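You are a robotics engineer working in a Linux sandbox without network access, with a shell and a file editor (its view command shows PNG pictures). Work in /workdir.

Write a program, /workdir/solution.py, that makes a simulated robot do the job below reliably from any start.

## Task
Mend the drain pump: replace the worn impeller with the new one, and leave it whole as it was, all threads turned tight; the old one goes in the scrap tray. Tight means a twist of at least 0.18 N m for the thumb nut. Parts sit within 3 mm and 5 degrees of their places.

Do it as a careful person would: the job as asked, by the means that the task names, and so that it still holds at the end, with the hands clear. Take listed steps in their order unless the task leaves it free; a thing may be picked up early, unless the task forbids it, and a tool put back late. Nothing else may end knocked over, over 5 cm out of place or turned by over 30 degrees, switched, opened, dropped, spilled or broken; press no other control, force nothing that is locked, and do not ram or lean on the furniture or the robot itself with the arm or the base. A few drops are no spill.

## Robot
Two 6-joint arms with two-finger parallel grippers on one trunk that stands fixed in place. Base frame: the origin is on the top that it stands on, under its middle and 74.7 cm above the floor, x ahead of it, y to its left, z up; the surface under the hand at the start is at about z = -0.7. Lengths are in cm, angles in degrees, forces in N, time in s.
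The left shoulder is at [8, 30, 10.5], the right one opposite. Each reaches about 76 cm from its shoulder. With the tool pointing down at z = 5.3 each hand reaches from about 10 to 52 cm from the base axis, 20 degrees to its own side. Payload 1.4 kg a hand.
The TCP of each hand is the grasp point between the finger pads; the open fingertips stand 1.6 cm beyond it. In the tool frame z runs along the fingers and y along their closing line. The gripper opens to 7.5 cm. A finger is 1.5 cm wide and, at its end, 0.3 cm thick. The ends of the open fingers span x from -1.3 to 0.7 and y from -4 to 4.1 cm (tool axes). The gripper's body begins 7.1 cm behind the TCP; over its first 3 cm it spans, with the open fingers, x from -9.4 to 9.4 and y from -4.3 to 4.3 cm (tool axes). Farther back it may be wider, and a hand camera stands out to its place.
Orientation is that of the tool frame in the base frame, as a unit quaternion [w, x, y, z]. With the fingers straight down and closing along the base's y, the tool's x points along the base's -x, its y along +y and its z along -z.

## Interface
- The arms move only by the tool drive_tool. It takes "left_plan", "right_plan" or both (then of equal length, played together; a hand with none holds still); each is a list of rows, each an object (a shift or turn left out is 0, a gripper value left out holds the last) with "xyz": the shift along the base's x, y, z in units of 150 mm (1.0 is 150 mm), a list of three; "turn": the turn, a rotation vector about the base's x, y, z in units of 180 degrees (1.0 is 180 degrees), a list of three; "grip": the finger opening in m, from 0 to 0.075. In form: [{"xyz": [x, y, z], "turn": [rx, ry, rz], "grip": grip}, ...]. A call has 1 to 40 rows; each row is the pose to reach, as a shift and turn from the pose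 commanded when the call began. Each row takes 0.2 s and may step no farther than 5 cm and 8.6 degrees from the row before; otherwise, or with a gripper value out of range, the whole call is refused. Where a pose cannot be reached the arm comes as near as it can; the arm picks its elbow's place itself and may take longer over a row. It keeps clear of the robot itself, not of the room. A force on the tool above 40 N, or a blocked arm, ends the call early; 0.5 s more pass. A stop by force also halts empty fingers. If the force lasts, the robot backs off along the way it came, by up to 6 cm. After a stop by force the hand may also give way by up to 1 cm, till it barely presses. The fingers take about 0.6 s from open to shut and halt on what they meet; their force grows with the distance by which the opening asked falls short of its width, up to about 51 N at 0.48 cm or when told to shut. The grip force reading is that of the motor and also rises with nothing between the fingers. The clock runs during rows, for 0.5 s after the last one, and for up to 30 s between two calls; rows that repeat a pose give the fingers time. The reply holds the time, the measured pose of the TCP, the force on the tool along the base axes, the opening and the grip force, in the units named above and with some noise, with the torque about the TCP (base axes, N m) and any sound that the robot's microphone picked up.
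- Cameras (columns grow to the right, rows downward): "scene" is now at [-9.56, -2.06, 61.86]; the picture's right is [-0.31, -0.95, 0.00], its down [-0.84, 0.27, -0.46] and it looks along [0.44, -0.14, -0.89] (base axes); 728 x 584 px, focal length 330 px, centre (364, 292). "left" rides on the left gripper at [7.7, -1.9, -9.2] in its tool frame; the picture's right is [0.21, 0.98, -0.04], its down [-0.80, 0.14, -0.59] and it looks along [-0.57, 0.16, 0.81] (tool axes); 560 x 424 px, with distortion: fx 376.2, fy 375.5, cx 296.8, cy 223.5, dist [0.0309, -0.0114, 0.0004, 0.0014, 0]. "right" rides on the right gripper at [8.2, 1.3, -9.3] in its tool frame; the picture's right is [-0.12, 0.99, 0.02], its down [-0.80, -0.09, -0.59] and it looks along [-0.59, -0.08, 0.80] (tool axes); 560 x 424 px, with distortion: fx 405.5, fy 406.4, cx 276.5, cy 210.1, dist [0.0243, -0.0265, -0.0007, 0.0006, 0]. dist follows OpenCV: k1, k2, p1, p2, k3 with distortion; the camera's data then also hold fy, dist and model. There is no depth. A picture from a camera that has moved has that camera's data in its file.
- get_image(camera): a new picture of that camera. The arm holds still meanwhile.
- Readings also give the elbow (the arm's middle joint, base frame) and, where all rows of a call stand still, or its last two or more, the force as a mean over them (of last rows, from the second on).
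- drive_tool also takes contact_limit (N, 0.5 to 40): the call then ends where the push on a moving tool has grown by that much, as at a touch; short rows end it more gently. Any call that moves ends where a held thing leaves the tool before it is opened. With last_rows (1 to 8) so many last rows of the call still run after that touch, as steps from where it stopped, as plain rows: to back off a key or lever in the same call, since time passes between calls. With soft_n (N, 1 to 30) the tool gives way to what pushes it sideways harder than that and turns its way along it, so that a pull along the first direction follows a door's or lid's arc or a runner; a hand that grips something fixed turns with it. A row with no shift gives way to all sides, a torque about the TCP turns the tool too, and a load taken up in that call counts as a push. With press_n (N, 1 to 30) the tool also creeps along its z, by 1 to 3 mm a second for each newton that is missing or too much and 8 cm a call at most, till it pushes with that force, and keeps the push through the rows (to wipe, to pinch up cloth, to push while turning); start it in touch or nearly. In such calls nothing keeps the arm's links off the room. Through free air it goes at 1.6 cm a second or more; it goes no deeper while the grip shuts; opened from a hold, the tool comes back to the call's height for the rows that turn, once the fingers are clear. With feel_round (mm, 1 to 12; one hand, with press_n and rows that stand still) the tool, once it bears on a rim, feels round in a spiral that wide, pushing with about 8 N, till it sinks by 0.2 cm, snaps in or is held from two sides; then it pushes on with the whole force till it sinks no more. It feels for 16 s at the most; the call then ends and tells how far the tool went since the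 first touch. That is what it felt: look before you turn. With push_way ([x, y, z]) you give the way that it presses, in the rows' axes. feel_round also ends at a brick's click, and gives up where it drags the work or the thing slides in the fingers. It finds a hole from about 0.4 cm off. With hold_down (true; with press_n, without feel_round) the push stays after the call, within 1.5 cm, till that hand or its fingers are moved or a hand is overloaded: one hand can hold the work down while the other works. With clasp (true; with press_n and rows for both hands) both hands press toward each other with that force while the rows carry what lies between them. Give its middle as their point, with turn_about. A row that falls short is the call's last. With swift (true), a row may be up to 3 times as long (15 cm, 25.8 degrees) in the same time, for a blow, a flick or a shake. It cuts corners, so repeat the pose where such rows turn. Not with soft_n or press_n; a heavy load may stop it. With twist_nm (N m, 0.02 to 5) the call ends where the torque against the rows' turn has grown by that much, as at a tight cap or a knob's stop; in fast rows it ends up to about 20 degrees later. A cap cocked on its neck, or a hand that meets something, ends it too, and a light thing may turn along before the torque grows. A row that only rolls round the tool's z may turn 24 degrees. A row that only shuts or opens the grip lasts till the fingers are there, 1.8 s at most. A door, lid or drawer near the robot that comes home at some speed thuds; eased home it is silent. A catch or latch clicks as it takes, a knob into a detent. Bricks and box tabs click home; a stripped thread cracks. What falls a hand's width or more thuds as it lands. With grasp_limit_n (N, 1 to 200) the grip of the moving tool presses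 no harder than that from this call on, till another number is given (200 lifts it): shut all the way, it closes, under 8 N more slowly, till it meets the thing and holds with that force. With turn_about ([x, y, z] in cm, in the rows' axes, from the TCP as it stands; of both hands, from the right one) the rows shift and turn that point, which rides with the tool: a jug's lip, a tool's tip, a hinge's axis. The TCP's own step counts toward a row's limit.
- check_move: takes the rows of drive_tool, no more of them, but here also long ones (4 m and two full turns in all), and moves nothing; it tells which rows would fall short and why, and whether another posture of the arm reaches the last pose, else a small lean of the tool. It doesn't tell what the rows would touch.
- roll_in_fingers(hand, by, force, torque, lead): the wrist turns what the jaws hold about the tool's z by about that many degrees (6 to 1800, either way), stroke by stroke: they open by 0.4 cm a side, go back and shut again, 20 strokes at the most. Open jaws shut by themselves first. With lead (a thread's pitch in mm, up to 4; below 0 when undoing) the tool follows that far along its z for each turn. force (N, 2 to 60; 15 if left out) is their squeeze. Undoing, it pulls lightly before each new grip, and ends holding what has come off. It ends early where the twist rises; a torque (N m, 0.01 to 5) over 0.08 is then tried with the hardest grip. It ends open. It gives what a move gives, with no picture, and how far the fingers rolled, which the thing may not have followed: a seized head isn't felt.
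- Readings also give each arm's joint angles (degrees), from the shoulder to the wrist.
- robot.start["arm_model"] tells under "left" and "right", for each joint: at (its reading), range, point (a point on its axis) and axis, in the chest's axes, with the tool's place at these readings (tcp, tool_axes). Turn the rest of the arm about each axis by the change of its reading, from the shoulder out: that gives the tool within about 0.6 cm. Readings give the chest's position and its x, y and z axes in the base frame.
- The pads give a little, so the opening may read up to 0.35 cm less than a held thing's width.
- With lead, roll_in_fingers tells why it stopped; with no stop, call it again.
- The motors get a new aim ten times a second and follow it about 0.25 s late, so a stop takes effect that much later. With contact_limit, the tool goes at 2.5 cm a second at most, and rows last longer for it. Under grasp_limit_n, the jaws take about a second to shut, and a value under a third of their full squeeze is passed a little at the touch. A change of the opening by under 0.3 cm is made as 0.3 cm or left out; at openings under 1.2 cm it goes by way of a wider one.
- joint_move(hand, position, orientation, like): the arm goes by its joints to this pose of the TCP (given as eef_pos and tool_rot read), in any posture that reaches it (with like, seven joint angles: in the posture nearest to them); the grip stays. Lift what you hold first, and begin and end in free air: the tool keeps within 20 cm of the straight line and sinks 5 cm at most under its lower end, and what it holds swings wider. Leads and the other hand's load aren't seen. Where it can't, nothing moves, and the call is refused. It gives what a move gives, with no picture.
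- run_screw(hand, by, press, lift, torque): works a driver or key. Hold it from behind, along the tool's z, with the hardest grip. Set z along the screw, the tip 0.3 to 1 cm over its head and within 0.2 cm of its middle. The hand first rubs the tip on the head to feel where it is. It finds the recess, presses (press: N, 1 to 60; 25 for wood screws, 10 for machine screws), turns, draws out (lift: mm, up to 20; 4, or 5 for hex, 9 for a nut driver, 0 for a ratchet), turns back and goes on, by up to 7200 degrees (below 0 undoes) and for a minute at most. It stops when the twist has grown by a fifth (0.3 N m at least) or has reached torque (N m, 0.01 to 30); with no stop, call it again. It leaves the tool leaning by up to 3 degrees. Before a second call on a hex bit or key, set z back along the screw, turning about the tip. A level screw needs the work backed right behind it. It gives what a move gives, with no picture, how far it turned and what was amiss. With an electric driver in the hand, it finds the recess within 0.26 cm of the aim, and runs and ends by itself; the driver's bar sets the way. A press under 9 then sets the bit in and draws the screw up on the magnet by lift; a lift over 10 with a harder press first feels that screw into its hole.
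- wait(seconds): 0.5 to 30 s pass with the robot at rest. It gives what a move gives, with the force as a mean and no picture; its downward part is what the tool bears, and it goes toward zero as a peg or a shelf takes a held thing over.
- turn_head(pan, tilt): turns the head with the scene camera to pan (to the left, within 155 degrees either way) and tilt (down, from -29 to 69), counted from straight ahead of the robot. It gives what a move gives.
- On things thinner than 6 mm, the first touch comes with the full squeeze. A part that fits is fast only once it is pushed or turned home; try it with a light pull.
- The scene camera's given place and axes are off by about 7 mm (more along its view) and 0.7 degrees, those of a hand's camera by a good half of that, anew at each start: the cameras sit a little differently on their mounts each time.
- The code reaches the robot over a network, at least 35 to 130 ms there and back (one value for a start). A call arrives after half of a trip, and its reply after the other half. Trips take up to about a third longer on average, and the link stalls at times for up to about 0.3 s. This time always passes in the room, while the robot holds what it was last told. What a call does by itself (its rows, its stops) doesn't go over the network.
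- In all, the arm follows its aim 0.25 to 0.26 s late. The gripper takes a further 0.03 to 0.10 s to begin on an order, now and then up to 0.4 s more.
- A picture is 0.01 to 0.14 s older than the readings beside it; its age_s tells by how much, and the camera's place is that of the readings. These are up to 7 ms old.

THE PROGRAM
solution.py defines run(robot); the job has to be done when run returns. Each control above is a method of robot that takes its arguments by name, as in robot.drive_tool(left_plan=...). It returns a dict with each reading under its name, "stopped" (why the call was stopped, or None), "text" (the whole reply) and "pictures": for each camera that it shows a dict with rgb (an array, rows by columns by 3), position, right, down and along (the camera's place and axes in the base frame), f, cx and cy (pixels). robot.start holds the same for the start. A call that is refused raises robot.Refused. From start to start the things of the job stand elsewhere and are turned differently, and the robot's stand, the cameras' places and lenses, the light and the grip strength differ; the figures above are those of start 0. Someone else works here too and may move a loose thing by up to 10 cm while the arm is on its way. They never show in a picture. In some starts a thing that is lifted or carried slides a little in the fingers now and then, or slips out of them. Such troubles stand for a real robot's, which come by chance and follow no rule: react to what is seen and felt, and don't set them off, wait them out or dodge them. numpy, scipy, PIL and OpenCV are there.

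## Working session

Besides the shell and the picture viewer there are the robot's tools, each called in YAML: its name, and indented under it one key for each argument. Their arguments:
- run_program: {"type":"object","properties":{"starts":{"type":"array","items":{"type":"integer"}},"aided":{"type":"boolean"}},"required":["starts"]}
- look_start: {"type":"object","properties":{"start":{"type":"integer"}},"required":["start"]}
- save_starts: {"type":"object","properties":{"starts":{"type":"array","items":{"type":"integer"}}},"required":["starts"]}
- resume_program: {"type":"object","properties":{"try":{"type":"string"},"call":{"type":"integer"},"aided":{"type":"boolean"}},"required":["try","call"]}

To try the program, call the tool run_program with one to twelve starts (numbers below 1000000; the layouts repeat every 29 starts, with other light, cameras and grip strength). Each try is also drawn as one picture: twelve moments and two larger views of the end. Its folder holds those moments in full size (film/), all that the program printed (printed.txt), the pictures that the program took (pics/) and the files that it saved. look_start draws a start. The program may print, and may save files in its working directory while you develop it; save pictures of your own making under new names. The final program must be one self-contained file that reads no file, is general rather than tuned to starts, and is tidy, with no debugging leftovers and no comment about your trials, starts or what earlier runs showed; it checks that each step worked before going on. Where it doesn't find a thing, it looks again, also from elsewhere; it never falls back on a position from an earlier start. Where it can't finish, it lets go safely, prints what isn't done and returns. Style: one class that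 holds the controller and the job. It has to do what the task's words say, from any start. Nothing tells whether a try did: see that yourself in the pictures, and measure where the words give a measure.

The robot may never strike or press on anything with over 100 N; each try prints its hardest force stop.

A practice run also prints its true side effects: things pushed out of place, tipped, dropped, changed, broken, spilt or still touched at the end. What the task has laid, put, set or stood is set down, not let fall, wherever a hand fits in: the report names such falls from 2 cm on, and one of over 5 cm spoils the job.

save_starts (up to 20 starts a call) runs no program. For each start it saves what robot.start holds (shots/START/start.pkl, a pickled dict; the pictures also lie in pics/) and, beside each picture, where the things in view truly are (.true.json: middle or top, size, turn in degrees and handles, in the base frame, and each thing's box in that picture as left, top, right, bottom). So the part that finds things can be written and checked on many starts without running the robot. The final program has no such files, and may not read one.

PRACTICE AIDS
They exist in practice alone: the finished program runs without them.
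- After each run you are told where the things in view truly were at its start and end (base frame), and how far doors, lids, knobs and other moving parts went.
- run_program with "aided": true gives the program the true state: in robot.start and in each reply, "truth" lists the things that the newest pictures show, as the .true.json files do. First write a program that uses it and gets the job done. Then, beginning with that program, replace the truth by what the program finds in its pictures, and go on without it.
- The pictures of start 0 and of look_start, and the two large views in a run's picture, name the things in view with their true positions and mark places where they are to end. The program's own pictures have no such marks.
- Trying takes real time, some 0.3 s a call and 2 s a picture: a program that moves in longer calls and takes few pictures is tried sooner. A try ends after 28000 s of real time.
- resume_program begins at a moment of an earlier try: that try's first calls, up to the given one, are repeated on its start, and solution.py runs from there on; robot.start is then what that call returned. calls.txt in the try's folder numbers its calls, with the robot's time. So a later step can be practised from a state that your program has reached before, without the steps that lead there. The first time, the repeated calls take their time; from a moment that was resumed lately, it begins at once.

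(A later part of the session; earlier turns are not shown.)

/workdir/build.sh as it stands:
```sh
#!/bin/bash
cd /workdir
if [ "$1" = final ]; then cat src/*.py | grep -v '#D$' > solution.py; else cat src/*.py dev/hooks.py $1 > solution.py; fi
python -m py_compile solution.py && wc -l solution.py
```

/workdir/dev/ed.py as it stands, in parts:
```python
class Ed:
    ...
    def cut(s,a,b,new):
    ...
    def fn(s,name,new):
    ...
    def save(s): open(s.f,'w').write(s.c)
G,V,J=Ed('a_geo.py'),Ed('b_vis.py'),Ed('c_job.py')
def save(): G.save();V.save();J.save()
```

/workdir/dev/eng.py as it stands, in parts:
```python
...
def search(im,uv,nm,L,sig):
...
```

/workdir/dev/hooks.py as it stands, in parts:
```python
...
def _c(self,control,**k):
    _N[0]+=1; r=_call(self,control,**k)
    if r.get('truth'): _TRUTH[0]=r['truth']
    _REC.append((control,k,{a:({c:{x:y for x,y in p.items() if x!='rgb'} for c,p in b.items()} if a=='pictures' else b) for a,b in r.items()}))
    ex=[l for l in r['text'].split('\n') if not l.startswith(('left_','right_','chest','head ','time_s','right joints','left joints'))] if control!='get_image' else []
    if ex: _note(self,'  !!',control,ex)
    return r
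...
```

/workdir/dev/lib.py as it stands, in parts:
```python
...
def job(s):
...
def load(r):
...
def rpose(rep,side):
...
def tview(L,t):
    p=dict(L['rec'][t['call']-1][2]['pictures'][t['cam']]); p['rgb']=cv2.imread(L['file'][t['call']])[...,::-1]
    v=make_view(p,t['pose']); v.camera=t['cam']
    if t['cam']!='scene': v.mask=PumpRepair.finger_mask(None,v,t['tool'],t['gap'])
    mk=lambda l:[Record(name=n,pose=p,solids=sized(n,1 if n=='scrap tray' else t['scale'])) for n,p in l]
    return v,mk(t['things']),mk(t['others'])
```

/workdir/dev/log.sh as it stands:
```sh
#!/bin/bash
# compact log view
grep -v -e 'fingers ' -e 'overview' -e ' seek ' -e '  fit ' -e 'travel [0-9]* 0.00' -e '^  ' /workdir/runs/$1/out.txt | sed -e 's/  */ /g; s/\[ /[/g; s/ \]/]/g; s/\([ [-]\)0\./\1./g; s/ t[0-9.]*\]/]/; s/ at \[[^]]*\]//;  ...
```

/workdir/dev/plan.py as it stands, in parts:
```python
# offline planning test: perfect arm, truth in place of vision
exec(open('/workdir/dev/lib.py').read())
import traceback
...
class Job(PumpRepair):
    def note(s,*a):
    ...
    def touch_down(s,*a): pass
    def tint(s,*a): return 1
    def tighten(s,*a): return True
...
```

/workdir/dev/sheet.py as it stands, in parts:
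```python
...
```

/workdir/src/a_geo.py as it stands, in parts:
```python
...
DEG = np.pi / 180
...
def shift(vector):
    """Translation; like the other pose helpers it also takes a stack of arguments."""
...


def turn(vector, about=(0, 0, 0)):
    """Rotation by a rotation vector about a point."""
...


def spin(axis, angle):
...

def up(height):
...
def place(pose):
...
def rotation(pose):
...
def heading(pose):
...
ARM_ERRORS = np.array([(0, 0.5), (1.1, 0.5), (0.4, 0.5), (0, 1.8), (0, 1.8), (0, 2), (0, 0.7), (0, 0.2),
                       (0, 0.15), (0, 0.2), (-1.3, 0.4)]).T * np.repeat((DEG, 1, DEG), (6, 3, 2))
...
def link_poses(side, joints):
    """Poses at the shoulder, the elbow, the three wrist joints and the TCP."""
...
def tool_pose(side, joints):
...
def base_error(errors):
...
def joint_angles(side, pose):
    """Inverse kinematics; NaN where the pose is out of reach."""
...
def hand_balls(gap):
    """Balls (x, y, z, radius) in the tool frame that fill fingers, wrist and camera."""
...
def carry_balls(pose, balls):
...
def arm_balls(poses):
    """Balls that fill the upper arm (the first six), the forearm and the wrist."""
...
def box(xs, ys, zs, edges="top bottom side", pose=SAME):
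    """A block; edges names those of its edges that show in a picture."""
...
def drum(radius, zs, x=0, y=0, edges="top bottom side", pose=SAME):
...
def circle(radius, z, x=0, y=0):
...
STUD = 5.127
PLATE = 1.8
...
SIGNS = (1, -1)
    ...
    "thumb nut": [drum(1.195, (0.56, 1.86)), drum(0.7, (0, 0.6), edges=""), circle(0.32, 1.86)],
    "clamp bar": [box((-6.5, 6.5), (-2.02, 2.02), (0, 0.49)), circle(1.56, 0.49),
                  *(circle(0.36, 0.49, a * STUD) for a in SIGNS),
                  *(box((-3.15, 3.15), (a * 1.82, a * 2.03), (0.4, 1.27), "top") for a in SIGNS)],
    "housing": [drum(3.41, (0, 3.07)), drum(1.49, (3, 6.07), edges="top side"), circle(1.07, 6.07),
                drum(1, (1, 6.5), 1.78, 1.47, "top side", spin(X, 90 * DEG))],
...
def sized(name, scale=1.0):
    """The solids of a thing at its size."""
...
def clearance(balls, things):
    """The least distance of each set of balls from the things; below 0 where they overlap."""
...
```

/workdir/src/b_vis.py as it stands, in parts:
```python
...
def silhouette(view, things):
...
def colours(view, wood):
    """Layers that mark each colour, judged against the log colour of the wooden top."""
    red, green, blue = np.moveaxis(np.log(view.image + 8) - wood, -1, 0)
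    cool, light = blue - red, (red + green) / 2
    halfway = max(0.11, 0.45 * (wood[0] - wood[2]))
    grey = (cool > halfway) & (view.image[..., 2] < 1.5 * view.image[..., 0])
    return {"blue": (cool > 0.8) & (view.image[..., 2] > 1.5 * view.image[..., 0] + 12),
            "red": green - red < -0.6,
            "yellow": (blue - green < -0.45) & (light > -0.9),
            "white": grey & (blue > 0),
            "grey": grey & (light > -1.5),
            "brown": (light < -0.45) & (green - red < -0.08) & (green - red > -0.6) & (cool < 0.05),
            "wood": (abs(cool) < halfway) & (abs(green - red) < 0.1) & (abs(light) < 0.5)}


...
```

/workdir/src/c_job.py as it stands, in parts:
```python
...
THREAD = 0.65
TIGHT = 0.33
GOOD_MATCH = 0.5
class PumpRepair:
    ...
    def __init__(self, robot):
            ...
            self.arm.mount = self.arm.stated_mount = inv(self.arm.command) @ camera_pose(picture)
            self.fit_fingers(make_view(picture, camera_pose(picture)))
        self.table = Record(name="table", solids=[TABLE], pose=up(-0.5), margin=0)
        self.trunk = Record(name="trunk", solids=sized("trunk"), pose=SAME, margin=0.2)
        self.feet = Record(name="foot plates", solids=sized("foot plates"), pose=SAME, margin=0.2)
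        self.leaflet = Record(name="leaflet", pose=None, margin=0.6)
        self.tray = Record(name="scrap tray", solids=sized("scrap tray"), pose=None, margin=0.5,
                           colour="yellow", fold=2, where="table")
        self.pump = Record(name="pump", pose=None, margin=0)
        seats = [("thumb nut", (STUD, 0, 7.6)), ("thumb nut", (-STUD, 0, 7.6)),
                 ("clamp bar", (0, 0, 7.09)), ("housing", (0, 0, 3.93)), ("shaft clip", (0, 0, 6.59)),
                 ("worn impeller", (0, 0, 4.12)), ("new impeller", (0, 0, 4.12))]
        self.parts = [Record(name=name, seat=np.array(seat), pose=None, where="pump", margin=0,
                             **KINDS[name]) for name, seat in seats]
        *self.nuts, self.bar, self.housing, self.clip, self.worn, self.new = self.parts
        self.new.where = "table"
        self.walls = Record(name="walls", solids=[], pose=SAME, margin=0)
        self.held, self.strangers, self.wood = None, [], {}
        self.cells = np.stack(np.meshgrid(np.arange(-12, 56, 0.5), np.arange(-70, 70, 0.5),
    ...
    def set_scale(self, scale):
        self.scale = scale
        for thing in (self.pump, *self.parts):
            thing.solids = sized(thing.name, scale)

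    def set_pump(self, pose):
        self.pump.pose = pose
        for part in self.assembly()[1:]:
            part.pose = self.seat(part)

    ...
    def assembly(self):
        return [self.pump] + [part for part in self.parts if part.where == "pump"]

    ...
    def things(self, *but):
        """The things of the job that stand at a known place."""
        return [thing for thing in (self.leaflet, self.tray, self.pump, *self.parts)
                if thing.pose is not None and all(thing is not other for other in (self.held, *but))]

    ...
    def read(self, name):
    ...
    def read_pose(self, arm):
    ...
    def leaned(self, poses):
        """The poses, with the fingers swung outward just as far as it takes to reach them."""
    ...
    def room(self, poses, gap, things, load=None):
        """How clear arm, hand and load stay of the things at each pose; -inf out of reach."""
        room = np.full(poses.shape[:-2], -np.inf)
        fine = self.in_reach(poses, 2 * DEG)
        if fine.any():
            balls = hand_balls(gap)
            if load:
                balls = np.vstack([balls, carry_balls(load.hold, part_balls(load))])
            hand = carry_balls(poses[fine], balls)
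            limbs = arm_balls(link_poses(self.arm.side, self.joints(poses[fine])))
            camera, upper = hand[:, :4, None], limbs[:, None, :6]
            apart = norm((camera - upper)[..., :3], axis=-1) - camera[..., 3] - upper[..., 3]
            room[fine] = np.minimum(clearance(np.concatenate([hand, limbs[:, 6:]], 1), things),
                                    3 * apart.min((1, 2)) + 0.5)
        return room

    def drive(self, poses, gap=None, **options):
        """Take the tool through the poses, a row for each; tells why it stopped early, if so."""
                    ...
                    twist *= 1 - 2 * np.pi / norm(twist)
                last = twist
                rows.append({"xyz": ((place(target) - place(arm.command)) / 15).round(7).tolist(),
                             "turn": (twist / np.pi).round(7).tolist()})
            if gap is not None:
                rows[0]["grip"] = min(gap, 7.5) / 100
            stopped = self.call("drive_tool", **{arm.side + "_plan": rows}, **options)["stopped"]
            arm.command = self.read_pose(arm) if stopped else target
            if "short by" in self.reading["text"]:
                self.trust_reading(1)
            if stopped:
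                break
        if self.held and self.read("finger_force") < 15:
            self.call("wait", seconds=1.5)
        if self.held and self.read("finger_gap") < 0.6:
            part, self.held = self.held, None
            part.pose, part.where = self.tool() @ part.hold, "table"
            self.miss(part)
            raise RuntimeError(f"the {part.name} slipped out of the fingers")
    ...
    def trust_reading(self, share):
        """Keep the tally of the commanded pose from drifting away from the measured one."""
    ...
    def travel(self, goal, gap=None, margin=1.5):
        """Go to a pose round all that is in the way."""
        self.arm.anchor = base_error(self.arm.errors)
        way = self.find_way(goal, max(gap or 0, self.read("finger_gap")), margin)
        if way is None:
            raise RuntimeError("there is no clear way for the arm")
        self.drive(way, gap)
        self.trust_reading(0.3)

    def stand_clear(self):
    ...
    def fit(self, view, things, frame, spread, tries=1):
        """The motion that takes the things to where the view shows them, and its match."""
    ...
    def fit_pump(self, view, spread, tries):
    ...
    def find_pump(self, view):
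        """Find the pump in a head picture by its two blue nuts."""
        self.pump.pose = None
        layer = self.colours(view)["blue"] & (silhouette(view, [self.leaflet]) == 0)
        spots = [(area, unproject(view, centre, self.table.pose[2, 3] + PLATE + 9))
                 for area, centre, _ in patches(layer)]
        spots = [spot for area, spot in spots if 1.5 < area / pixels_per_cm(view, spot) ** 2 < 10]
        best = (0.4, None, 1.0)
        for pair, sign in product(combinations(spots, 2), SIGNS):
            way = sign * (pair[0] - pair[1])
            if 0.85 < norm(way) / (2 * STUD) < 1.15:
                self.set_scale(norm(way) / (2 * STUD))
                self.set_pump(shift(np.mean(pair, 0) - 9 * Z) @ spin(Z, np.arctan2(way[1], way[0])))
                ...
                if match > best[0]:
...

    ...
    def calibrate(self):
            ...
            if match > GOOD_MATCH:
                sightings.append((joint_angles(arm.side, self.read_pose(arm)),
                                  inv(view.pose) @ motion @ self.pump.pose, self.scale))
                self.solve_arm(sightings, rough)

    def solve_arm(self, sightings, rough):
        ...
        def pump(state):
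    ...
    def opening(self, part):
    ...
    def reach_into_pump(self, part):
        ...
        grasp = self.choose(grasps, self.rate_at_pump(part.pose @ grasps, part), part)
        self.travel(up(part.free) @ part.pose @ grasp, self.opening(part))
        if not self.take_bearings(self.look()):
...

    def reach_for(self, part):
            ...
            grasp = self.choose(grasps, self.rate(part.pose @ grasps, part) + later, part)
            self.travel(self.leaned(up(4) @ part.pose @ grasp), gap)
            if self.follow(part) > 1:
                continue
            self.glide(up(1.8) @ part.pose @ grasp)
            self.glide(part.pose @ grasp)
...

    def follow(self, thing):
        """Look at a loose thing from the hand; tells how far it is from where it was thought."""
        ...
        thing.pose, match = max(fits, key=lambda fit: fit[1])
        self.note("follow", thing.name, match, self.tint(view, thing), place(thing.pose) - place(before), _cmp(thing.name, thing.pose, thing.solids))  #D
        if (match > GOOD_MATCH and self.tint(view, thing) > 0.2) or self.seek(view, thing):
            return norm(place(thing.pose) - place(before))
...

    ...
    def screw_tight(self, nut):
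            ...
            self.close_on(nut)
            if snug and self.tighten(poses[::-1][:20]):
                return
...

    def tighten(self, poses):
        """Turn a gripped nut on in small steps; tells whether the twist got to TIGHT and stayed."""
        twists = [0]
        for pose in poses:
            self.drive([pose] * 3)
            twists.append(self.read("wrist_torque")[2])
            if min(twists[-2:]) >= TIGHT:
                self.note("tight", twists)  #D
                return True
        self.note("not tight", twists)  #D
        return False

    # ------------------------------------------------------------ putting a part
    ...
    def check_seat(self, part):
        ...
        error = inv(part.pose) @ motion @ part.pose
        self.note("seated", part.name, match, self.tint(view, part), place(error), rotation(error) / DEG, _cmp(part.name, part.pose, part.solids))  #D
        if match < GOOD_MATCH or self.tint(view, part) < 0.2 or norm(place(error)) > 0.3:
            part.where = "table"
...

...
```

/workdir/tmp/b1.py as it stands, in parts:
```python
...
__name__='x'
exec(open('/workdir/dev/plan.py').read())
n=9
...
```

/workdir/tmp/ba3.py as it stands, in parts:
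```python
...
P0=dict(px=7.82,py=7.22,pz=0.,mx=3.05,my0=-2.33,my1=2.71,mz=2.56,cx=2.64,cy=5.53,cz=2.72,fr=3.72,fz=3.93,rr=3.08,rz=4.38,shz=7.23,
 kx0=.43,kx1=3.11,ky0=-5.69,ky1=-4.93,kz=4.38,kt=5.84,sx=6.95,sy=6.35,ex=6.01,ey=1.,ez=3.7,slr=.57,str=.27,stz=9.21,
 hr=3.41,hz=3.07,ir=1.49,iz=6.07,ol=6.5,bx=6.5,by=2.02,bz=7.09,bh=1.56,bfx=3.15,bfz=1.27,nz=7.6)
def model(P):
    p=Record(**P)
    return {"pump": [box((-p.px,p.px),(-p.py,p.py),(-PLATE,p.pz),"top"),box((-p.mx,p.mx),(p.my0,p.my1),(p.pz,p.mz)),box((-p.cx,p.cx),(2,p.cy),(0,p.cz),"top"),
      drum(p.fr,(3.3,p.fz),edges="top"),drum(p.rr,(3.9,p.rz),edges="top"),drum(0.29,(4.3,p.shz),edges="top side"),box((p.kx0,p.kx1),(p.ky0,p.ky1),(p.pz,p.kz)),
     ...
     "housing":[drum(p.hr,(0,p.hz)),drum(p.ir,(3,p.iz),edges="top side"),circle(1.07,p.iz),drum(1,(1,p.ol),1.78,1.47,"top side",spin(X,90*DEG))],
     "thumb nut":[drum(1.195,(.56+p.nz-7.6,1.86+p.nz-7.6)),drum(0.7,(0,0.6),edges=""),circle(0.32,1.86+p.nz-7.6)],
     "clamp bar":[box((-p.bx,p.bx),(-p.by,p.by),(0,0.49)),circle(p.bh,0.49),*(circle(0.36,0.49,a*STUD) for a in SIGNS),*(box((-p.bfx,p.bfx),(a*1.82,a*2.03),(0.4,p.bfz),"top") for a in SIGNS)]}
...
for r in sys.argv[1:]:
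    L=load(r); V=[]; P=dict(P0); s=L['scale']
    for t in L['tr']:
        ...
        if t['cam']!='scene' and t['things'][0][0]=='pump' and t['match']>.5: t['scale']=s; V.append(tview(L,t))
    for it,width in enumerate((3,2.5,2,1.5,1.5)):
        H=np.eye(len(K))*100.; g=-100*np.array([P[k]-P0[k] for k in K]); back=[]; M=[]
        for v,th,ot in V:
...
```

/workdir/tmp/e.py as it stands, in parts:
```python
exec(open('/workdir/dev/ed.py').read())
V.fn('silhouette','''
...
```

```bash
cd /workdir && cat > tmp/b9.py <<'E'
exec(open('dev/lib.py').read())
L=load('021_start0'); j,_=job(0)
for n in (185,213):
    c,k,rep=L['rec'][n-1]; p0=rpose(L['read'][n-1],'right')
    P=np.array([shift(np.array(r['xyz'])*15)@turn(np.array(r['turn'])*np.pi,place(p0))@p0 for r in k['right_plan']])
    q=joint_angles('right',P); hand=carry_balls(P,hand_balls(7.5)); limbs=arm_balls(link_poses('right',q))
    ap=norm((hand[:,:,None]-limbs[:,None,:11])[...,:3],axis=-1)-hand[:,:,None,3]-limbs[:,None,:11,3]
    for i in range(len(P)-5,len(P)): print(n,i+1,place(P[i]),(q[i]/DEG).round(),'cam-upper',ap[i,:4,:6].min().round(1),'all-upper',ap[i,:,:6].min().round(1),'cam-fore',ap[i,:3,6:].min().round(1),'trunk',clearance(hand[i][None],[j.trunk]))
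    print(rep['right_ft_force'],rep['time_s']-L['read'][n-1]['time_s'])
E
python tmp/b9.py
python - <<'E'
c=open('/workdir/tmp/ba3.py').read()
c=c.replace("L=load(r); V=[]; P=dict(P0); s=L['scale']","L=load(r); V=[]; s=L['scale']; P0.update(px=5.4+2.5/s,py=4.8+2.5/s,sx=5.4+1.6/s,sy=4.8+1.6/s,rz=4.23,stz=9.17,hz=3.03,iz=6.04); P=dict(P0)").replace("(3,2.5,2,1.5,1.5)","(4,3,2.5,2,1.5,1.5)").replace("*100.; g=-100*","*20.; g=-20*")
open('/workdir/tmp/ba3.py','w').write(c)
open('/workdir/tmp/ba3s.py','w').write('''import pickle,glob,numpy as np,sys
R=sorted((pickle.load(open(f,'rb')) for f in glob.glob('/workdir/tmp/ba3_*.pkl')),key=lambda r:r[2])
for r in R: print(r[0][4:],*('%.3f'%x for x in r[1:5]),*('%s %.2f'%(k,r[5][k]*r[1]) for k in sys.argv[1:]))
s=np.array([r[2] for r in R]); print()
for k in R[0][5]:
    v=np.array([r[5][k] for r in R]); b,a=np.polyfit(s-1,v,1); print(f'{k} {a:.2f} /{b:.1f} ~{np.std(v-a-b*(s-1)):.2f}',end=' | ')
''')
E
export OMP_NUM_THREADS=1 OPENBLAS_NUM_THREADS=1
(python tmp/ba3.py 021_start{0,1,2,3,8,9} 019_start16 &) ; python tmp/ba3.py 021_start{11,14,15,24,28,29} 019_start10; sleep 20; python tmp/ba3s.py px py sx sy pz
```

```text
185 24 [ 21.9  -36.84  17.  ] [ 19. -52.  46. -13. -29. 109.] cam-upper 7.4 all-upper 2.6 cam-fore 5.5 trunk [6.61]
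185 25 [ 21.98 -36.68  16.94] [ 20. -53.  46. -13. -29. 112.] cam-upper 7.1 all-upper 2.6 cam-fore 5.4 trunk [6.49]
185 26 [ 20.56 -35.9   14.43] [ 21. -52.  48. -10. -25. 110.] cam-upper 5.6 all-upper 0.7 cam-fore 5.9 trunk [5.]
185 27 [ 18.8  -35.21  12.18] [ 22. -51.  50.  -6. -20. 108.] cam-upper 4.2 all-upper -0.9 cam-fore 6.3 trunk [4.04]
185 28 [ 17.8  -34.91  11.18] [ 23. -50.  51.  -5. -18. 107.] cam-upper 3.5 all-upper -1.5 cam-fore 6.5 trunk [3.69]
[0.4, 0.4, -0.5] 7.0
213 6 [ 18.62 -27.3    8.98] [ -5. -30.  44. -13.  -2. -75.] cam-upper 7.4 all-upper 1.7 cam-fore 8.0 trunk [4.18]
213 7 [ 17.99 -26.55   9.12] [ -2. -33.  46. -11.  -2. -85.] cam-upper 6.6 all-upper 1.0 cam-fore 8.0 trunk [3.51]
213 8 [ 17.34 -26.     9.21] [  1. -37.  47.  -9.  -2. -95.] cam-upper 5.8 all-upper 0.1 cam-fore 8.0 trunk [2.81]
213 9 [ 16.68 -25.65   9.23] [   4.  -40.   48.   -7.   -2. -105.] cam-upper 5.1 all-upper -0.8 cam-fore 8.0 trunk [2.3]
213 10 [ 16.35 -25.54   9.23] [   5.  -42.   48.   -6.   -2. -111.] cam-upper 4.7 all-upper -1.1 cam-fore 8.0 trunk [2.1]
[-0.9, 0.3, -0.4] 2.6999999999999886
start15 0.937 0.938 0.581 0.814 px 7.78 py 7.19 sx 6.92 sy 6.29 pz -0.11
start1 0.956 0.954 0.552 0.734 px 7.78 py 7.20 sx 6.91 sy 6.31 pz -0.04
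start28 0.973 0.969 0.619 0.759 px 7.79 py 7.20 sx 6.95 sy 6.34 pz -0.04
start0 0.992 0.992 0.601 0.758 px 7.79 py 7.19 sx 6.92 sy 6.33 pz -0.07
start29 0.990 0.992 0.592 0.748 px 7.78 py 7.18 sx 6.90 sy 6.32 pz -0.06
start24 0.990 0.992 0.611 0.739 px 7.78 py 7.18 sx 6.90 sy 6.30 pz -0.07
start10 0.993 0.992 0.644 0.772 px 7.81 py 7.21 sx 6.93 sy 6.32 pz -0.07
start11 0.998 1.000 0.599 0.762 px 7.74 py 7.16 sx 6.88 sy 6.28 pz -0.07
start8 1.031 1.038 0.594 0.713 px 7.77 py 7.38 sx 7.28 sy 6.65 pz -0.05
start3 1.041 1.046 0.578 0.678 px 7.82 py 7.22 sx 7.37 sy 6.66 pz -0.07
start2 1.055 1.062 0.580 0.684 px 7.95 py 7.39 sx 7.33 sy 6.68 pz 0.12
start9 1.061 1.062 0.576 0.701 px 7.89 py 7.60 sx 7.45 sy 6.80 pz -0.10
start14 1.061 1.062 0.593 0.698 px 8.14 py 7.53 sx 7.36 sy 6.74 pz -0.00
start16 1.061 1.069 0.558 0.656 px 8.10 py 7.46 sx 7.31 sy 6.68 pz 0.11

px 7.85 /-5.4 ~0.08 | py 7.28 /-4.1 ~0.08 | pz -0.05 /0.9 ~0.05 | mx 3.03 /0.0 ~0.02 | my0 -2.33 /-0.3 ~0.03 | my1 2.65 /-0.6 ~0.07 | mz 2.55 /-0.1 ~0.04 | cx 2.65 /-0.0 ~0.01 | cy 5.50 /-0.4 ~0.02 | cz 2.72 /0.4 ~0.04 | fr 3.72 /-0.1 ~0.01 | fz 3.94 /0.4 ~0.03 | rr 3.05 /0.0 ~0.01 | rz 4.21 /0.3 ~0.02 | shz 7.25 /0.2 ~0.02 | kx0 0.44 /-0.1 ~0.01 | kx1 3.12 /0.0 ~0.01 | ky0 -5.71 /-0.0 ~0.01 | ky1 -4.93 /0.0 ~0.01 | kz 4.31 /0.4 ~0.03 | kt 5.87 /0.2 ~0.01 | sx 7.06 /-2.1 ~0.10 | sy 6.44 /-1.9 ~0.08 | ex 6.02 /-0.1 ~0.02 | ey 1.02 /-0.0 ~0.02 | ez 3.68 /-0.1 ~0.05 | slr 0.56 /0.1 ~0.02 | str 0.28 /0.1 ~0.01 | stz 9.17 /-0.2 ~0.02 | hr 3.41 /-0.0 ~0.01 | hz 3.03 /0.0 ~0.01 | ir 1.49 /-0.0 ~0.00 | iz 6.04 /-0.2 ~0.02 | ol 6.50 /0.0 ~0.01 | bx 6.49 /-0.0 ~0.01 | by 2.05 /0.0 ~0.01 | bz 7.09 /0.0 ~0.00 | bh 1.56 /0.1 ~0.01 | bfx 3.15 /0.2 ~0.01 | bfz 1.30 /-0.1 ~0.01 | nz 7.62 /-0.6 ~0.05 | 
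```

```bash
cd /workdir; python - <<'E'
import re,glob,numpy as np
np.set_printoptions(precision=2,suppress=True,linewidth=200)
D={}
for f in glob.glob('runs/021_*/out.txt'):
    for l in open(f):
        m=re.search(r'\] (follow|seated) ([a-z ]+) ([\d.]+) ([\d.]+)',l)
        if m and float(m[3])>.45: D.setdefault((m[1],m[2]),[]).append((float(m[3]),float(m[4])))
for k,v in sorted(D.items()): v=np.array(v); print(k,len(v),'match',np.percentile(v[:,0],[0,10,50]),'tint',np.percentile(v[:,1],[0,10,50]))
E
grep -h 'tight' runs/021_*/out.txt | cut -d']' -f2- | sed 's/0\././g' | tr '\n' ' '; echo; for f in runs/021_*/out.txt; do grep -A1 'heard: snap' $f | tail -1 | cut -d']' -f2-; done | tr '\n' ' '; grep -h -o 'heard: [a-z ,]*' runs/021_*/out.txt | sort | uniq -c; bash dev/log.sh 021_start8 150 | grep -B5 -A5 -m1 'found housing'
```

```text
('follow', 'clamp bar') 51 match [0.65 0.7  0.79] tint [0.73 0.78 0.82]
('follow', 'housing') 31 match [0.77 0.79 0.82] tint [0.85 0.88 0.94]
('follow', 'new impeller') 49 match [0.55 0.66 0.71] tint [0.01 0.02 0.39]
('follow', 'scrap tray') 13 match [0.58 0.6  0.65] tint [0.73 0.77 0.81]
('follow', 'shaft clip') 29 match [0.64 0.79 0.84] tint [0.86 0.89 0.92]
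('follow', 'thumb nut') 60 match [0.68 0.75 0.8 ] tint [0.75 0.84 0.92]
('follow', 'worn impeller') 17 match [0.63 0.71 0.76] tint [0.15 0.21 0.64]
('seated', 'clamp bar') 9 match [0.75 0.76 0.82] tint [0.86 0.88 0.92]
('seated', 'housing') 9 match [0.83 0.83 0.85] tint [0.88 0.9  0.95]
('seated', 'new impeller') 9 match [0.65 0.68 0.72] tint [0.81 0.84 0.91]
('seated', 'shaft clip') 9 match [0.78 0.79 0.83] tint [0.84 0.86 0.92]
('seated', 'thumb nut') 18 match [0.63 0.73 0.8 ] tint [0.67 0.83 0.91]
 tight [0, -.01, .23, .24, .16, .19, .21, .25, .33, .44]  tight [0, .0, .18, .17, .21, .21, .19, .24, .18, .28, .27, .27, .26, .24, .23, .33, .32, .33, .4]  tight [0, -.04, .12, .24, .24, .2, .2, .16, .19, .3, .26, .28, .31, .39, .4]  not tight [0, -.05, .08, .14, .14, .18, .15, .19, .15, .17, .23, .16, .23, .23, .23, .36, .24, .25, .32, .29, .32]  tight [0, -.07, .13, .39, .5]  tight [0, -.02, .21, .19, .2, .24, .24, .24, .31, .34, .45]  tight [0, .04, .16, .22, .21, .21, .18, .18, .22, .23, .19, .28, .23, .28, .23, .33, .34]  tight [0, -.01, .18, .22, .25, .37, .36]  tight [0, .03, .16, .14, .22, .18, .24, .21, .17, .22, .23, .21, .27, .26, .22, .3, .31, .38, .42]  tight [0, .07, .23, .18, .17, .2, .25, .32, .36, .33]  tight [0, -.01, .09, .16, .15, .17, .13, .16, .2, .2, .23, .12, .17, .27, .28, .35, .32, .47, .44]  tight [0, .08, .21, .25, .26, .32, .37, .48]  tight [0, -.01, .13, .15, .22, .16, .21, .21, .21, .22, .27, .25, .2, .26, .16, .18, .2, .24, .36, .41]  tight [0, -.04, .18, .2, .25, .27, .17, .19, .23, .24, .3, .35, .44]  tight [0, .05, .18, .22, .2, .25, .15, .24, .19, .21, .3, .29, .39, .32, .38, .38]  tight [0, .03, .19, .16, .21, .22, .3, .31, .2, .26, .25, .17, .23, .31, .42, .39]  tight [0, .04, .13, .19, .18, .18, .22, .23, .17, .25, .27, .31, .27, .23,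 .26, .32, .29, .31, .4, .41]  tight [0, -.05, .26, .33, .33]  tight [0, -.05, .13, .27, .37, .3, .33, .36] 
 press 6 9.53 [1.1, 1.3, 18.3]  press 3 9.15 [1.0, -0.3, 12.7]  press 3 9.93 [0.1, -0.9, 11.8]  press 5 9.72 [0.5, -1.7, 22.4]  press 3 9.36 [1.1, 0.1, 15.9]  press 5 9.50 [0.4, -0.8, 17.9]  press 3 9.68 [0.5, 1.9, 10.6]  press 3 9.80 [1.3, -1.6, 12.1]  press 3 9.73 [0.8, 2.8, 12.7]      11 heard: pop
      9 heard: snap
[221] seated shaft clip .91 .84 [-.01 .01 .02] [.61 .33 -.] err [.3 .06 .42] yaw -88.9/-73.0 tilt .0/0
[221] === STEP housing mount
[223] follow housing .86 .97 [-.06 .11 -.03] err [.24 .07 .3] yaw -83.5/-84.0 tilt .6/0
[226] follow housing .84 .98 [.04 -.05 .02] err [.28 .02 .32] yaw -83.5/-84.0 tilt .6/0
[228] !! drive_tool ['stopped in row 9 (right hand): the held thing the tool; the commanded pose is now the measured one']
[232] found housing err [.31 -.07 .32] yaw -83.7/-84.0 tilt .4/0
[234] follow housing .86 .97 [.01 .13 .] err [.32 .05 .32] yaw -83.6/-84.0 tilt .4/0
[237] follow housing .83 .97 [-.01 -.03 .03] err [.31 .01 .35] yaw -83.5/-84.0 tilt .5/0
[240] hold housing .82 .83 [-.16 .01 5.69] [-.01 -.] err [.26 -. .36] yaw -83.3/-84.0 tilt .5/0
[242] hold housing .82 .83 [-.16 .01 5.66] [.08 .01] err [.36 .03 .27] yaw -88.9/-89.0 tilt 3.6/3
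[245] hold housing .83 .83 [-.15 .01 5.65] [.04 .04] err [.23 .11 .29] yaw -88.8/-89.0 tilt .2/0
```

```bash
cd /workdir && python - <<'E'
import pickle,glob,numpy as np
R=[r for r in (pickle.load(open(f,'rb')) for f in glob.glob('/workdir/tmp/ba3_*.pkl')) if r[2]<1.01]
print(' '.join(f'{k} {np.median([r[5][k] for r in R]):.2f}' for k in R[0][5]))
exec(open('/workdir/dev/ed.py').read())
G.cut('''    "pump": [box''','''    "thumb nut"''','''    "base plate": [box((-7.79, 7.79), (-7.19, 7.19), (-PLATE, -0.07), "top"),
                   *(circle(0.39, -0.02, a * 6.91, b * 6.31) for a in SIGNS for b in SIGNS)],
    "pump": [box((-3.03, 3.03), (-2.32, 2.69), (0, 2.55)),
             box((-2.65, 2.65), (2, 5.51), (0, 2.7), "top"),
             drum(3.72, (3.3, 3.92), edges="top"), drum(3.05, (3.9, 4.2), edges="top"),
             drum(0.29, (4.2, 7.24), edges="top side"),
             box((0.44, 3.12), (-5.71, -4.93), (0, 4.3)),
             *(box((x, x + 0.31), (-5.71, -4.93), (4.25, 5.86)) for x in (0.44, 2.81)),
             *(box((a * 3.3, a * 6.02), (-1.02, 1.02), (3.3, 3.7), "top") for a in SIGNS),
             *(drum(0.56, (3.7, 7), a * STUD, edges="side") for a in SIGNS),
             *(drum(0.28, (7, 9.18), a * STUD, edges="top side") for a in SIGNS)],
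''')
G.rep("[drum(3.41, (0, 3.07)), drum(1.49, (3, 6.07), edges=\"top side\"), circle(1.07, 6.07),","[drum(3.41, (0, 3.03)), drum(1.49, (3, 6.05), edges=\"top side\"), circle(1.07, 6.05),")
G.rep("box((-6.5, 6.5), (-2.02, 2.02), (0, 0.49))","box((-6.49, 6.49), (-2.04, 2.04), (0, 0.49))")
G.rep("(0.4, 1.27)","(0.4, 1.3)")
J.rep('''        self.pump = Record(name="pump", pose=None, margin=0)
''','''        self.pump = Record(name="pump", pose=None, margin=0)
        self.plate = Record(name="base plate", solids=sized("base plate"), pose=None, margin=0)
''')
J.rep('''        self.pump.pose = pose
        for part in self.assembly()[1:]:''','''        self.pump.pose = self.plate.pose = pose
        for part in self.assembly()[2:]:''')
J.rep("return [self.pump] + [part","return [self.pump, self.plate] + [part")
J.rep("(self.leaflet, self.tray, self.pump, *self.parts)","(self.leaflet, self.tray, self.pump, self.plate, *self.parts)")
J.rep('''        self.pump.pose = None
        layer''','''        layer''')
J.rep('''            camera, upper = hand[:, :4, None], limbs[:, None, :6]
            apart = norm((camera - upper)[..., :3], axis=-1) - camera[..., 3] - upper[..., 3]''','''            wrist, upper = hand[:, :11, None], limbs[:, None, :6]
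            apart = norm((wrist - upper)[..., :3], axis=-1) - wrist[..., 3] - upper[..., 3]''')
save()
c=open('/workdir/dev/lib.py').read()
c=c.replace("1 if n=='scrap tray' else","1 if n in('scrap tray','base plate') else")
c+='''
def true_scale(L):
    S={}
    for n in L['tru']:
        for t in L['tru'][n]: S.setdefault(t['name'],t.get('size'))
    a=np.array([S['clamp bar'][0],S['pump housing'][1]]); b=np.array([13,9.89])
    return (((a-.05)/b).max()+((a+.05)/b).min())/2
'''
open('/workdir/dev/lib.py','w').write(c)
E
cat > tmp/b10.py <<'E'
exec(open('dev/lib.py').read())
j,_=job(0); np.set_printoptions(precision=1)
for r in sorted(glob.glob('runs/021*'))+['runs/019_start16']:
    L=load(r[5:]); ts=true_scale(L); out=[]; M=[]
    for t in [t for t in L['tr'] if t['cam']!='scene' and t['things'][0][0]=='pump' and t['match']>.5][:7]:
        v,th,ot=tview(L,t); j.set_scale(ts*1.015); j.set_pump(th[0].pose)
        for it in range(3):
            m,q=j.fit_pump(v,.4,5); j.set_pump(m@j.pump.pose)
            d=[norm(place(j.fit(v,T,j.pump.pose,np.repeat((.4,.1*DEG),3),4)[0]@j.pump.pose)-place(v.pose)) for T in ([j.plate],[j.pump,*j.assembly()[2:]])]
            j.set_scale(j.scale*d[0]/d[1]); j.set_pump(j.pump.pose)
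        out.append((j.scale/ts-1)*100); M.append(q)
    print(r[9:],'%.3f old %.1f new %.2f'%(ts,(L['scale']/ts-1)*100,np.median(out)),np.array(out),'%.2f'%np.mean(M))
E
python tmp/b10.py
```

```text
px 7.87 py 7.26 pz -0.07 mx 3.03 my0 -2.31 my1 2.66 mz 2.55 cx 2.65 cy 5.50 cz 2.71 fr 3.72 fz 3.94 rr 3.06 rz 4.19 shz 7.24 kx0 0.45 kx1 3.12 ky0 -5.71 ky1 -4.94 kz 4.29 kt 5.86 sx 6.98 sy 6.38 ex 6.01 ey 1.03 ez 3.68 slr 0.55 str 0.27 stz 9.17 hr 3.41 hz 3.03 ir 1.49 iz 6.04 ol 6.50 bx 6.49 by 2.05 bz 7.09 bh 1.56 bfx 3.14 bfz 1.30 nz 7.62
start0 0.992 old -0.0 new -0.01 [ 0.  -0.   0.6 -0.2 -0.   0.4 -0.1] 0.75
start1 0.957 old -0.0 new -0.09 [-0.1 -0.1 -0.4 -0.7  0.1 -0.3  0.1] 0.75
start11 1.000 old -0.2 new -0.04 [ 0.  -0.  -0.1  0.2 -0.3 -0.5 -0. ] 0.76
start14 1.062 old -0.1 new 0.05 [ 0.  -0.1  0.9  0.1 -1.   1.  -0.3] 0.76
start15 0.939 old -0.2 new 0.48 [0.5 0.5 0.5 0.3 0.6 0.4 0.5] 0.79
start2 1.062 old -0.7 new -0.43 [-0.4 -0.2 -0.7 -0.5 -0.4 -0.3  0.1] 0.76
start24 0.992 old -0.2 new -0.01 [-0.4 -0.2 -0.   0.1  0.  -0.   0.1] 0.73
start28 0.969 old 0.4 new 0.41 [0.5 0.4 0.9 0.1 0.5 0.4 0.1] 0.76
start29 0.992 old -0.2 new 0.03 [ 0.   0.   0.5 -0.2 -0.   0.3  1.7] 0.74
start3 1.044 old -0.4 new -0.23 [-0.2 -0.2 -1.7 -0.  -0.  -0.4 -0.3] 0.72
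start8 1.039 old -0.8 new 0.09 [ 0.1  0.  -0.1  0.1  0.2  0.1 -0. ] 0.79
start9 1.062 old -0.1 new -0.20 [-0.5 -0.2 -0.  -0.6  0.2 -0.1 -0.2] 0.76
start16 1.070 old -0.8 new -0.46 [-0.4 -0.7 -0.8 -0.5 -0.4 -0.4 -0.5] 0.77
```

```bash
cd /workdir && python - <<'E'
exec(open('/workdir/dev/ed.py').read())
J.rep('''                sightings.append((joint_angles(arm.side, self.read_pose(arm)),
                                  inv(view.pose) @ motion @ self.pump.pose, self.scale))
                self.solve_arm(sightings, rough)
''','''                view.pose, view.joints = inv(motion) @ view.pose, joint_angles(arm.side, self.read_pose(arm))
                view.scale, view.pump = self.measure_scale(view), inv(view.pose) @ self.pump.pose
                sightings.append(view)
                self.set_scale(np.median([view.scale for view in sightings]))
                self.solve_arm(sightings, rough)
''')
J.fn('solve_arm','''
    def measure_scale(self, view):
        """The size of the pump at which it seems just as far off as its plate, which is of one size."""
        for _ in range(3):
            spread, frame = np.repeat((0.4, 0.1 * DEG), 3), self.pump.pose
            plate, pump = (norm(place(inv(view.pose) @ self.fit(view, things, frame, spread, 4)[0] @ frame))
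                           for things in ([self.plate], [self.pump, *self.assembly()[2:]]))
            self.set_scale(self.scale * plate / pump)
            view.pose = inv(self.fit_pump(view, 0.4, 5)[0]) @ view.pose
        return self.scale

    def solve_arm(self, views, rough):
        """Fit the arm's errors and the pump's pose to the views and to the head's rough pose."""
        arm = self.arm
        for view in views:
            view.pose = self.pump.pose @ inv(view.pump)
            view.pump = inv(view.pose) @ self.fit_pump(view, 0.3, 2)[0] @ self.pump.pose
        joints, seen = np.array([view.joints for view in views]), np.array([view.pump for view in views])
        usual = np.r_[ARM_ERRORS[0], place(rough), heading(rough)]
        spread = np.r_[ARM_ERRORS[1], 0.25, 0.25, 0.3, 0.7 * DEG]

        def pump(state):
            return shift(state[11:14]) @ spin(Z, state[14])

        def misfit(state):
            cameras = base_error(state) @ tool_pose(arm.side, joints + state[:6]) @ arm.mount
            error = inv(pump(state) @ up(6)) @ cameras @ seen @ up(6)
            return np.r_[place(error).ravel() / 0.08, rotation(error).ravel() / (0.25 * DEG),
                         (state - usual) / spread]

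        state = least_squares(misfit, usual, loss="soft_l1", f_scale=2, x_scale=spread).x
        self.note("solve", state[:6] / DEG, state[6:9], state[9:11] / DEG, round(self.scale, 4), "rms", misfit(state)[:-15].reshape(2, -1).std(1))  #D
        arm.errors, arm.anchor = state[:11], base_error(state)
        self.set_pump(pump(state))
        self.table.pose = up(state[13] - PLATE)
''')
J.rep('''            thing.solids = sized(thing.name, scale)
''','''            thing.solids = sized(thing.name, scale)
        if self.pump.pose is not None:
            self.set_pump(self.pump.pose)
''')
J.rep("self.travel(up(part.free) @ part.pose @ grasp, self.opening(part))","self.travel(self.leaned(up(part.free) @ part.pose @ grasp), self.opening(part))")
J.rep('''            if "short by" in self.reading["text"]:
                self.trust_reading(1)
''','')
J.fn('trust_reading','')
J.rep('''        self.trust_reading(0.3)
''','''        if "short by" not in self.reading["text"]:
            command, reading = self.arm.command, self.read_pose(self.arm)
            self.arm.command = (shift(0.3 * (place(reading) - place(command)))
                                @ turn(0.3 * rotation(reading @ inv(command)), place(command)) @ command)
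''')
J.rep('''            self.travel(self.leaned(up(4) @ part.pose @ grasp), gap)
            if self.follow(part) > 1:
                continue
''','''            yaw = heading(part.pose)
            self.travel(self.leaned(up(4) @ part.pose @ grasp), gap)
            if self.follow(part) > 1:
                continue
            if part is not self.bar:
                grasp = spin(Z, yaw - heading(part.pose)) @ grasp
''')
J.fn('tint','''
    def shows(self, view, thing, match):
        """Whether a fit is to be believed; one of a small part also has to have its colour."""
        inside = silhouette(view, [thing]) > view.mask
        tint = self.colours(view)[thing.colour][inside].sum() / (inside.sum() + 1)
        return match > GOOD_MATCH and (tint > 0.4 or thing.colour not in ("red", "blue"))
''')
J.rep("(match > GOOD_MATCH and self.tint(view, thing) > 0.2) or","self.shows(view, thing, match) or")
J.rep("match < GOOD_MATCH or self.tint(view, part) < 0.2 or","not self.shows(view, part, match) or")
J.rep(" self.tint(view, thing),","");J.rep(" self.tint(view, part),","")
J.fn('tighten','''
    def tighten(self, poses):
        """Turn a gripped nut on in small steps; tells whether the twist got well over TIGHT."""
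        twists = [0]
        for pose in poses:
            self.drive([pose] * 3)
            twists.append(self.read("wrist_torque")[2])
            if np.mean(twists[-2:]) >= 2.2 * TIGHT:
                break
        self.note("tight", twists[-4:], len(twists))  #D
        return np.sort(twists)[-2:].mean() >= 1.8 * TIGHT
''')
J.rep("TIGHT = 0.33","TIGHT = 0.18")
J.rep("poses[::-1][:20]","poses[::-1][:35]")
V.rep('"white": grey & (blue > 0)','"white": grey & (blue > -0.35)')
save()
c=open('/workdir/dev/plan.py').read()
c=c.replace("def tint(","def shows(")
open('/workdir/dev/plan.py','w').write(c)
c=open('/workdir/dev/hooks.py').read()
c=c.replace("'left joints'))","'left joints','stops so far'))")
open('/workdir/dev/hooks.py','w').write(c)
E
export OMP_NUM_THREADS=1 OPENBLAS_NUM_THREADS=1
(timeout 560 python dev/plan.py 0 $(seq 0 14) > tmp/p1.txt 2>&1 &) ; timeout 560 python dev/plan.py 0 $(seq 15 28) > tmp/p2.txt 2>&1; sleep 15; cat tmp/p1.txt tmp/p2.txt | sed 's/[a-z]*([^)]*)//g; s/S2[0-9][0-9]//g; s/[0-9]*s cpu[0-9]*//; s/  */ /g' | tr '\n' ';'; bash build.sh
```

```text
0 r | ;1 r | ;2 r leaf1.2 | ;3 l | ;4 r | ;5 r | ;6 r | ;7 l | ;8 r leaf1.3 trun1.1 | ;9 r leaf-0.5 | T43/0.0 ;10 r | ;11 l | ;12 r | ;13 r | ;14 l leaf1.1 | ;15 l | S92 ;16 r | ;17 r | ;18 l | ;19 r | ;20 l | ;21 r | ;22 r | ;23 r | ;24 l idle0.3 | ;25 r | ;26 l idle1.8 | ;27 l | ;28 r | ;1553 solution.py
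```

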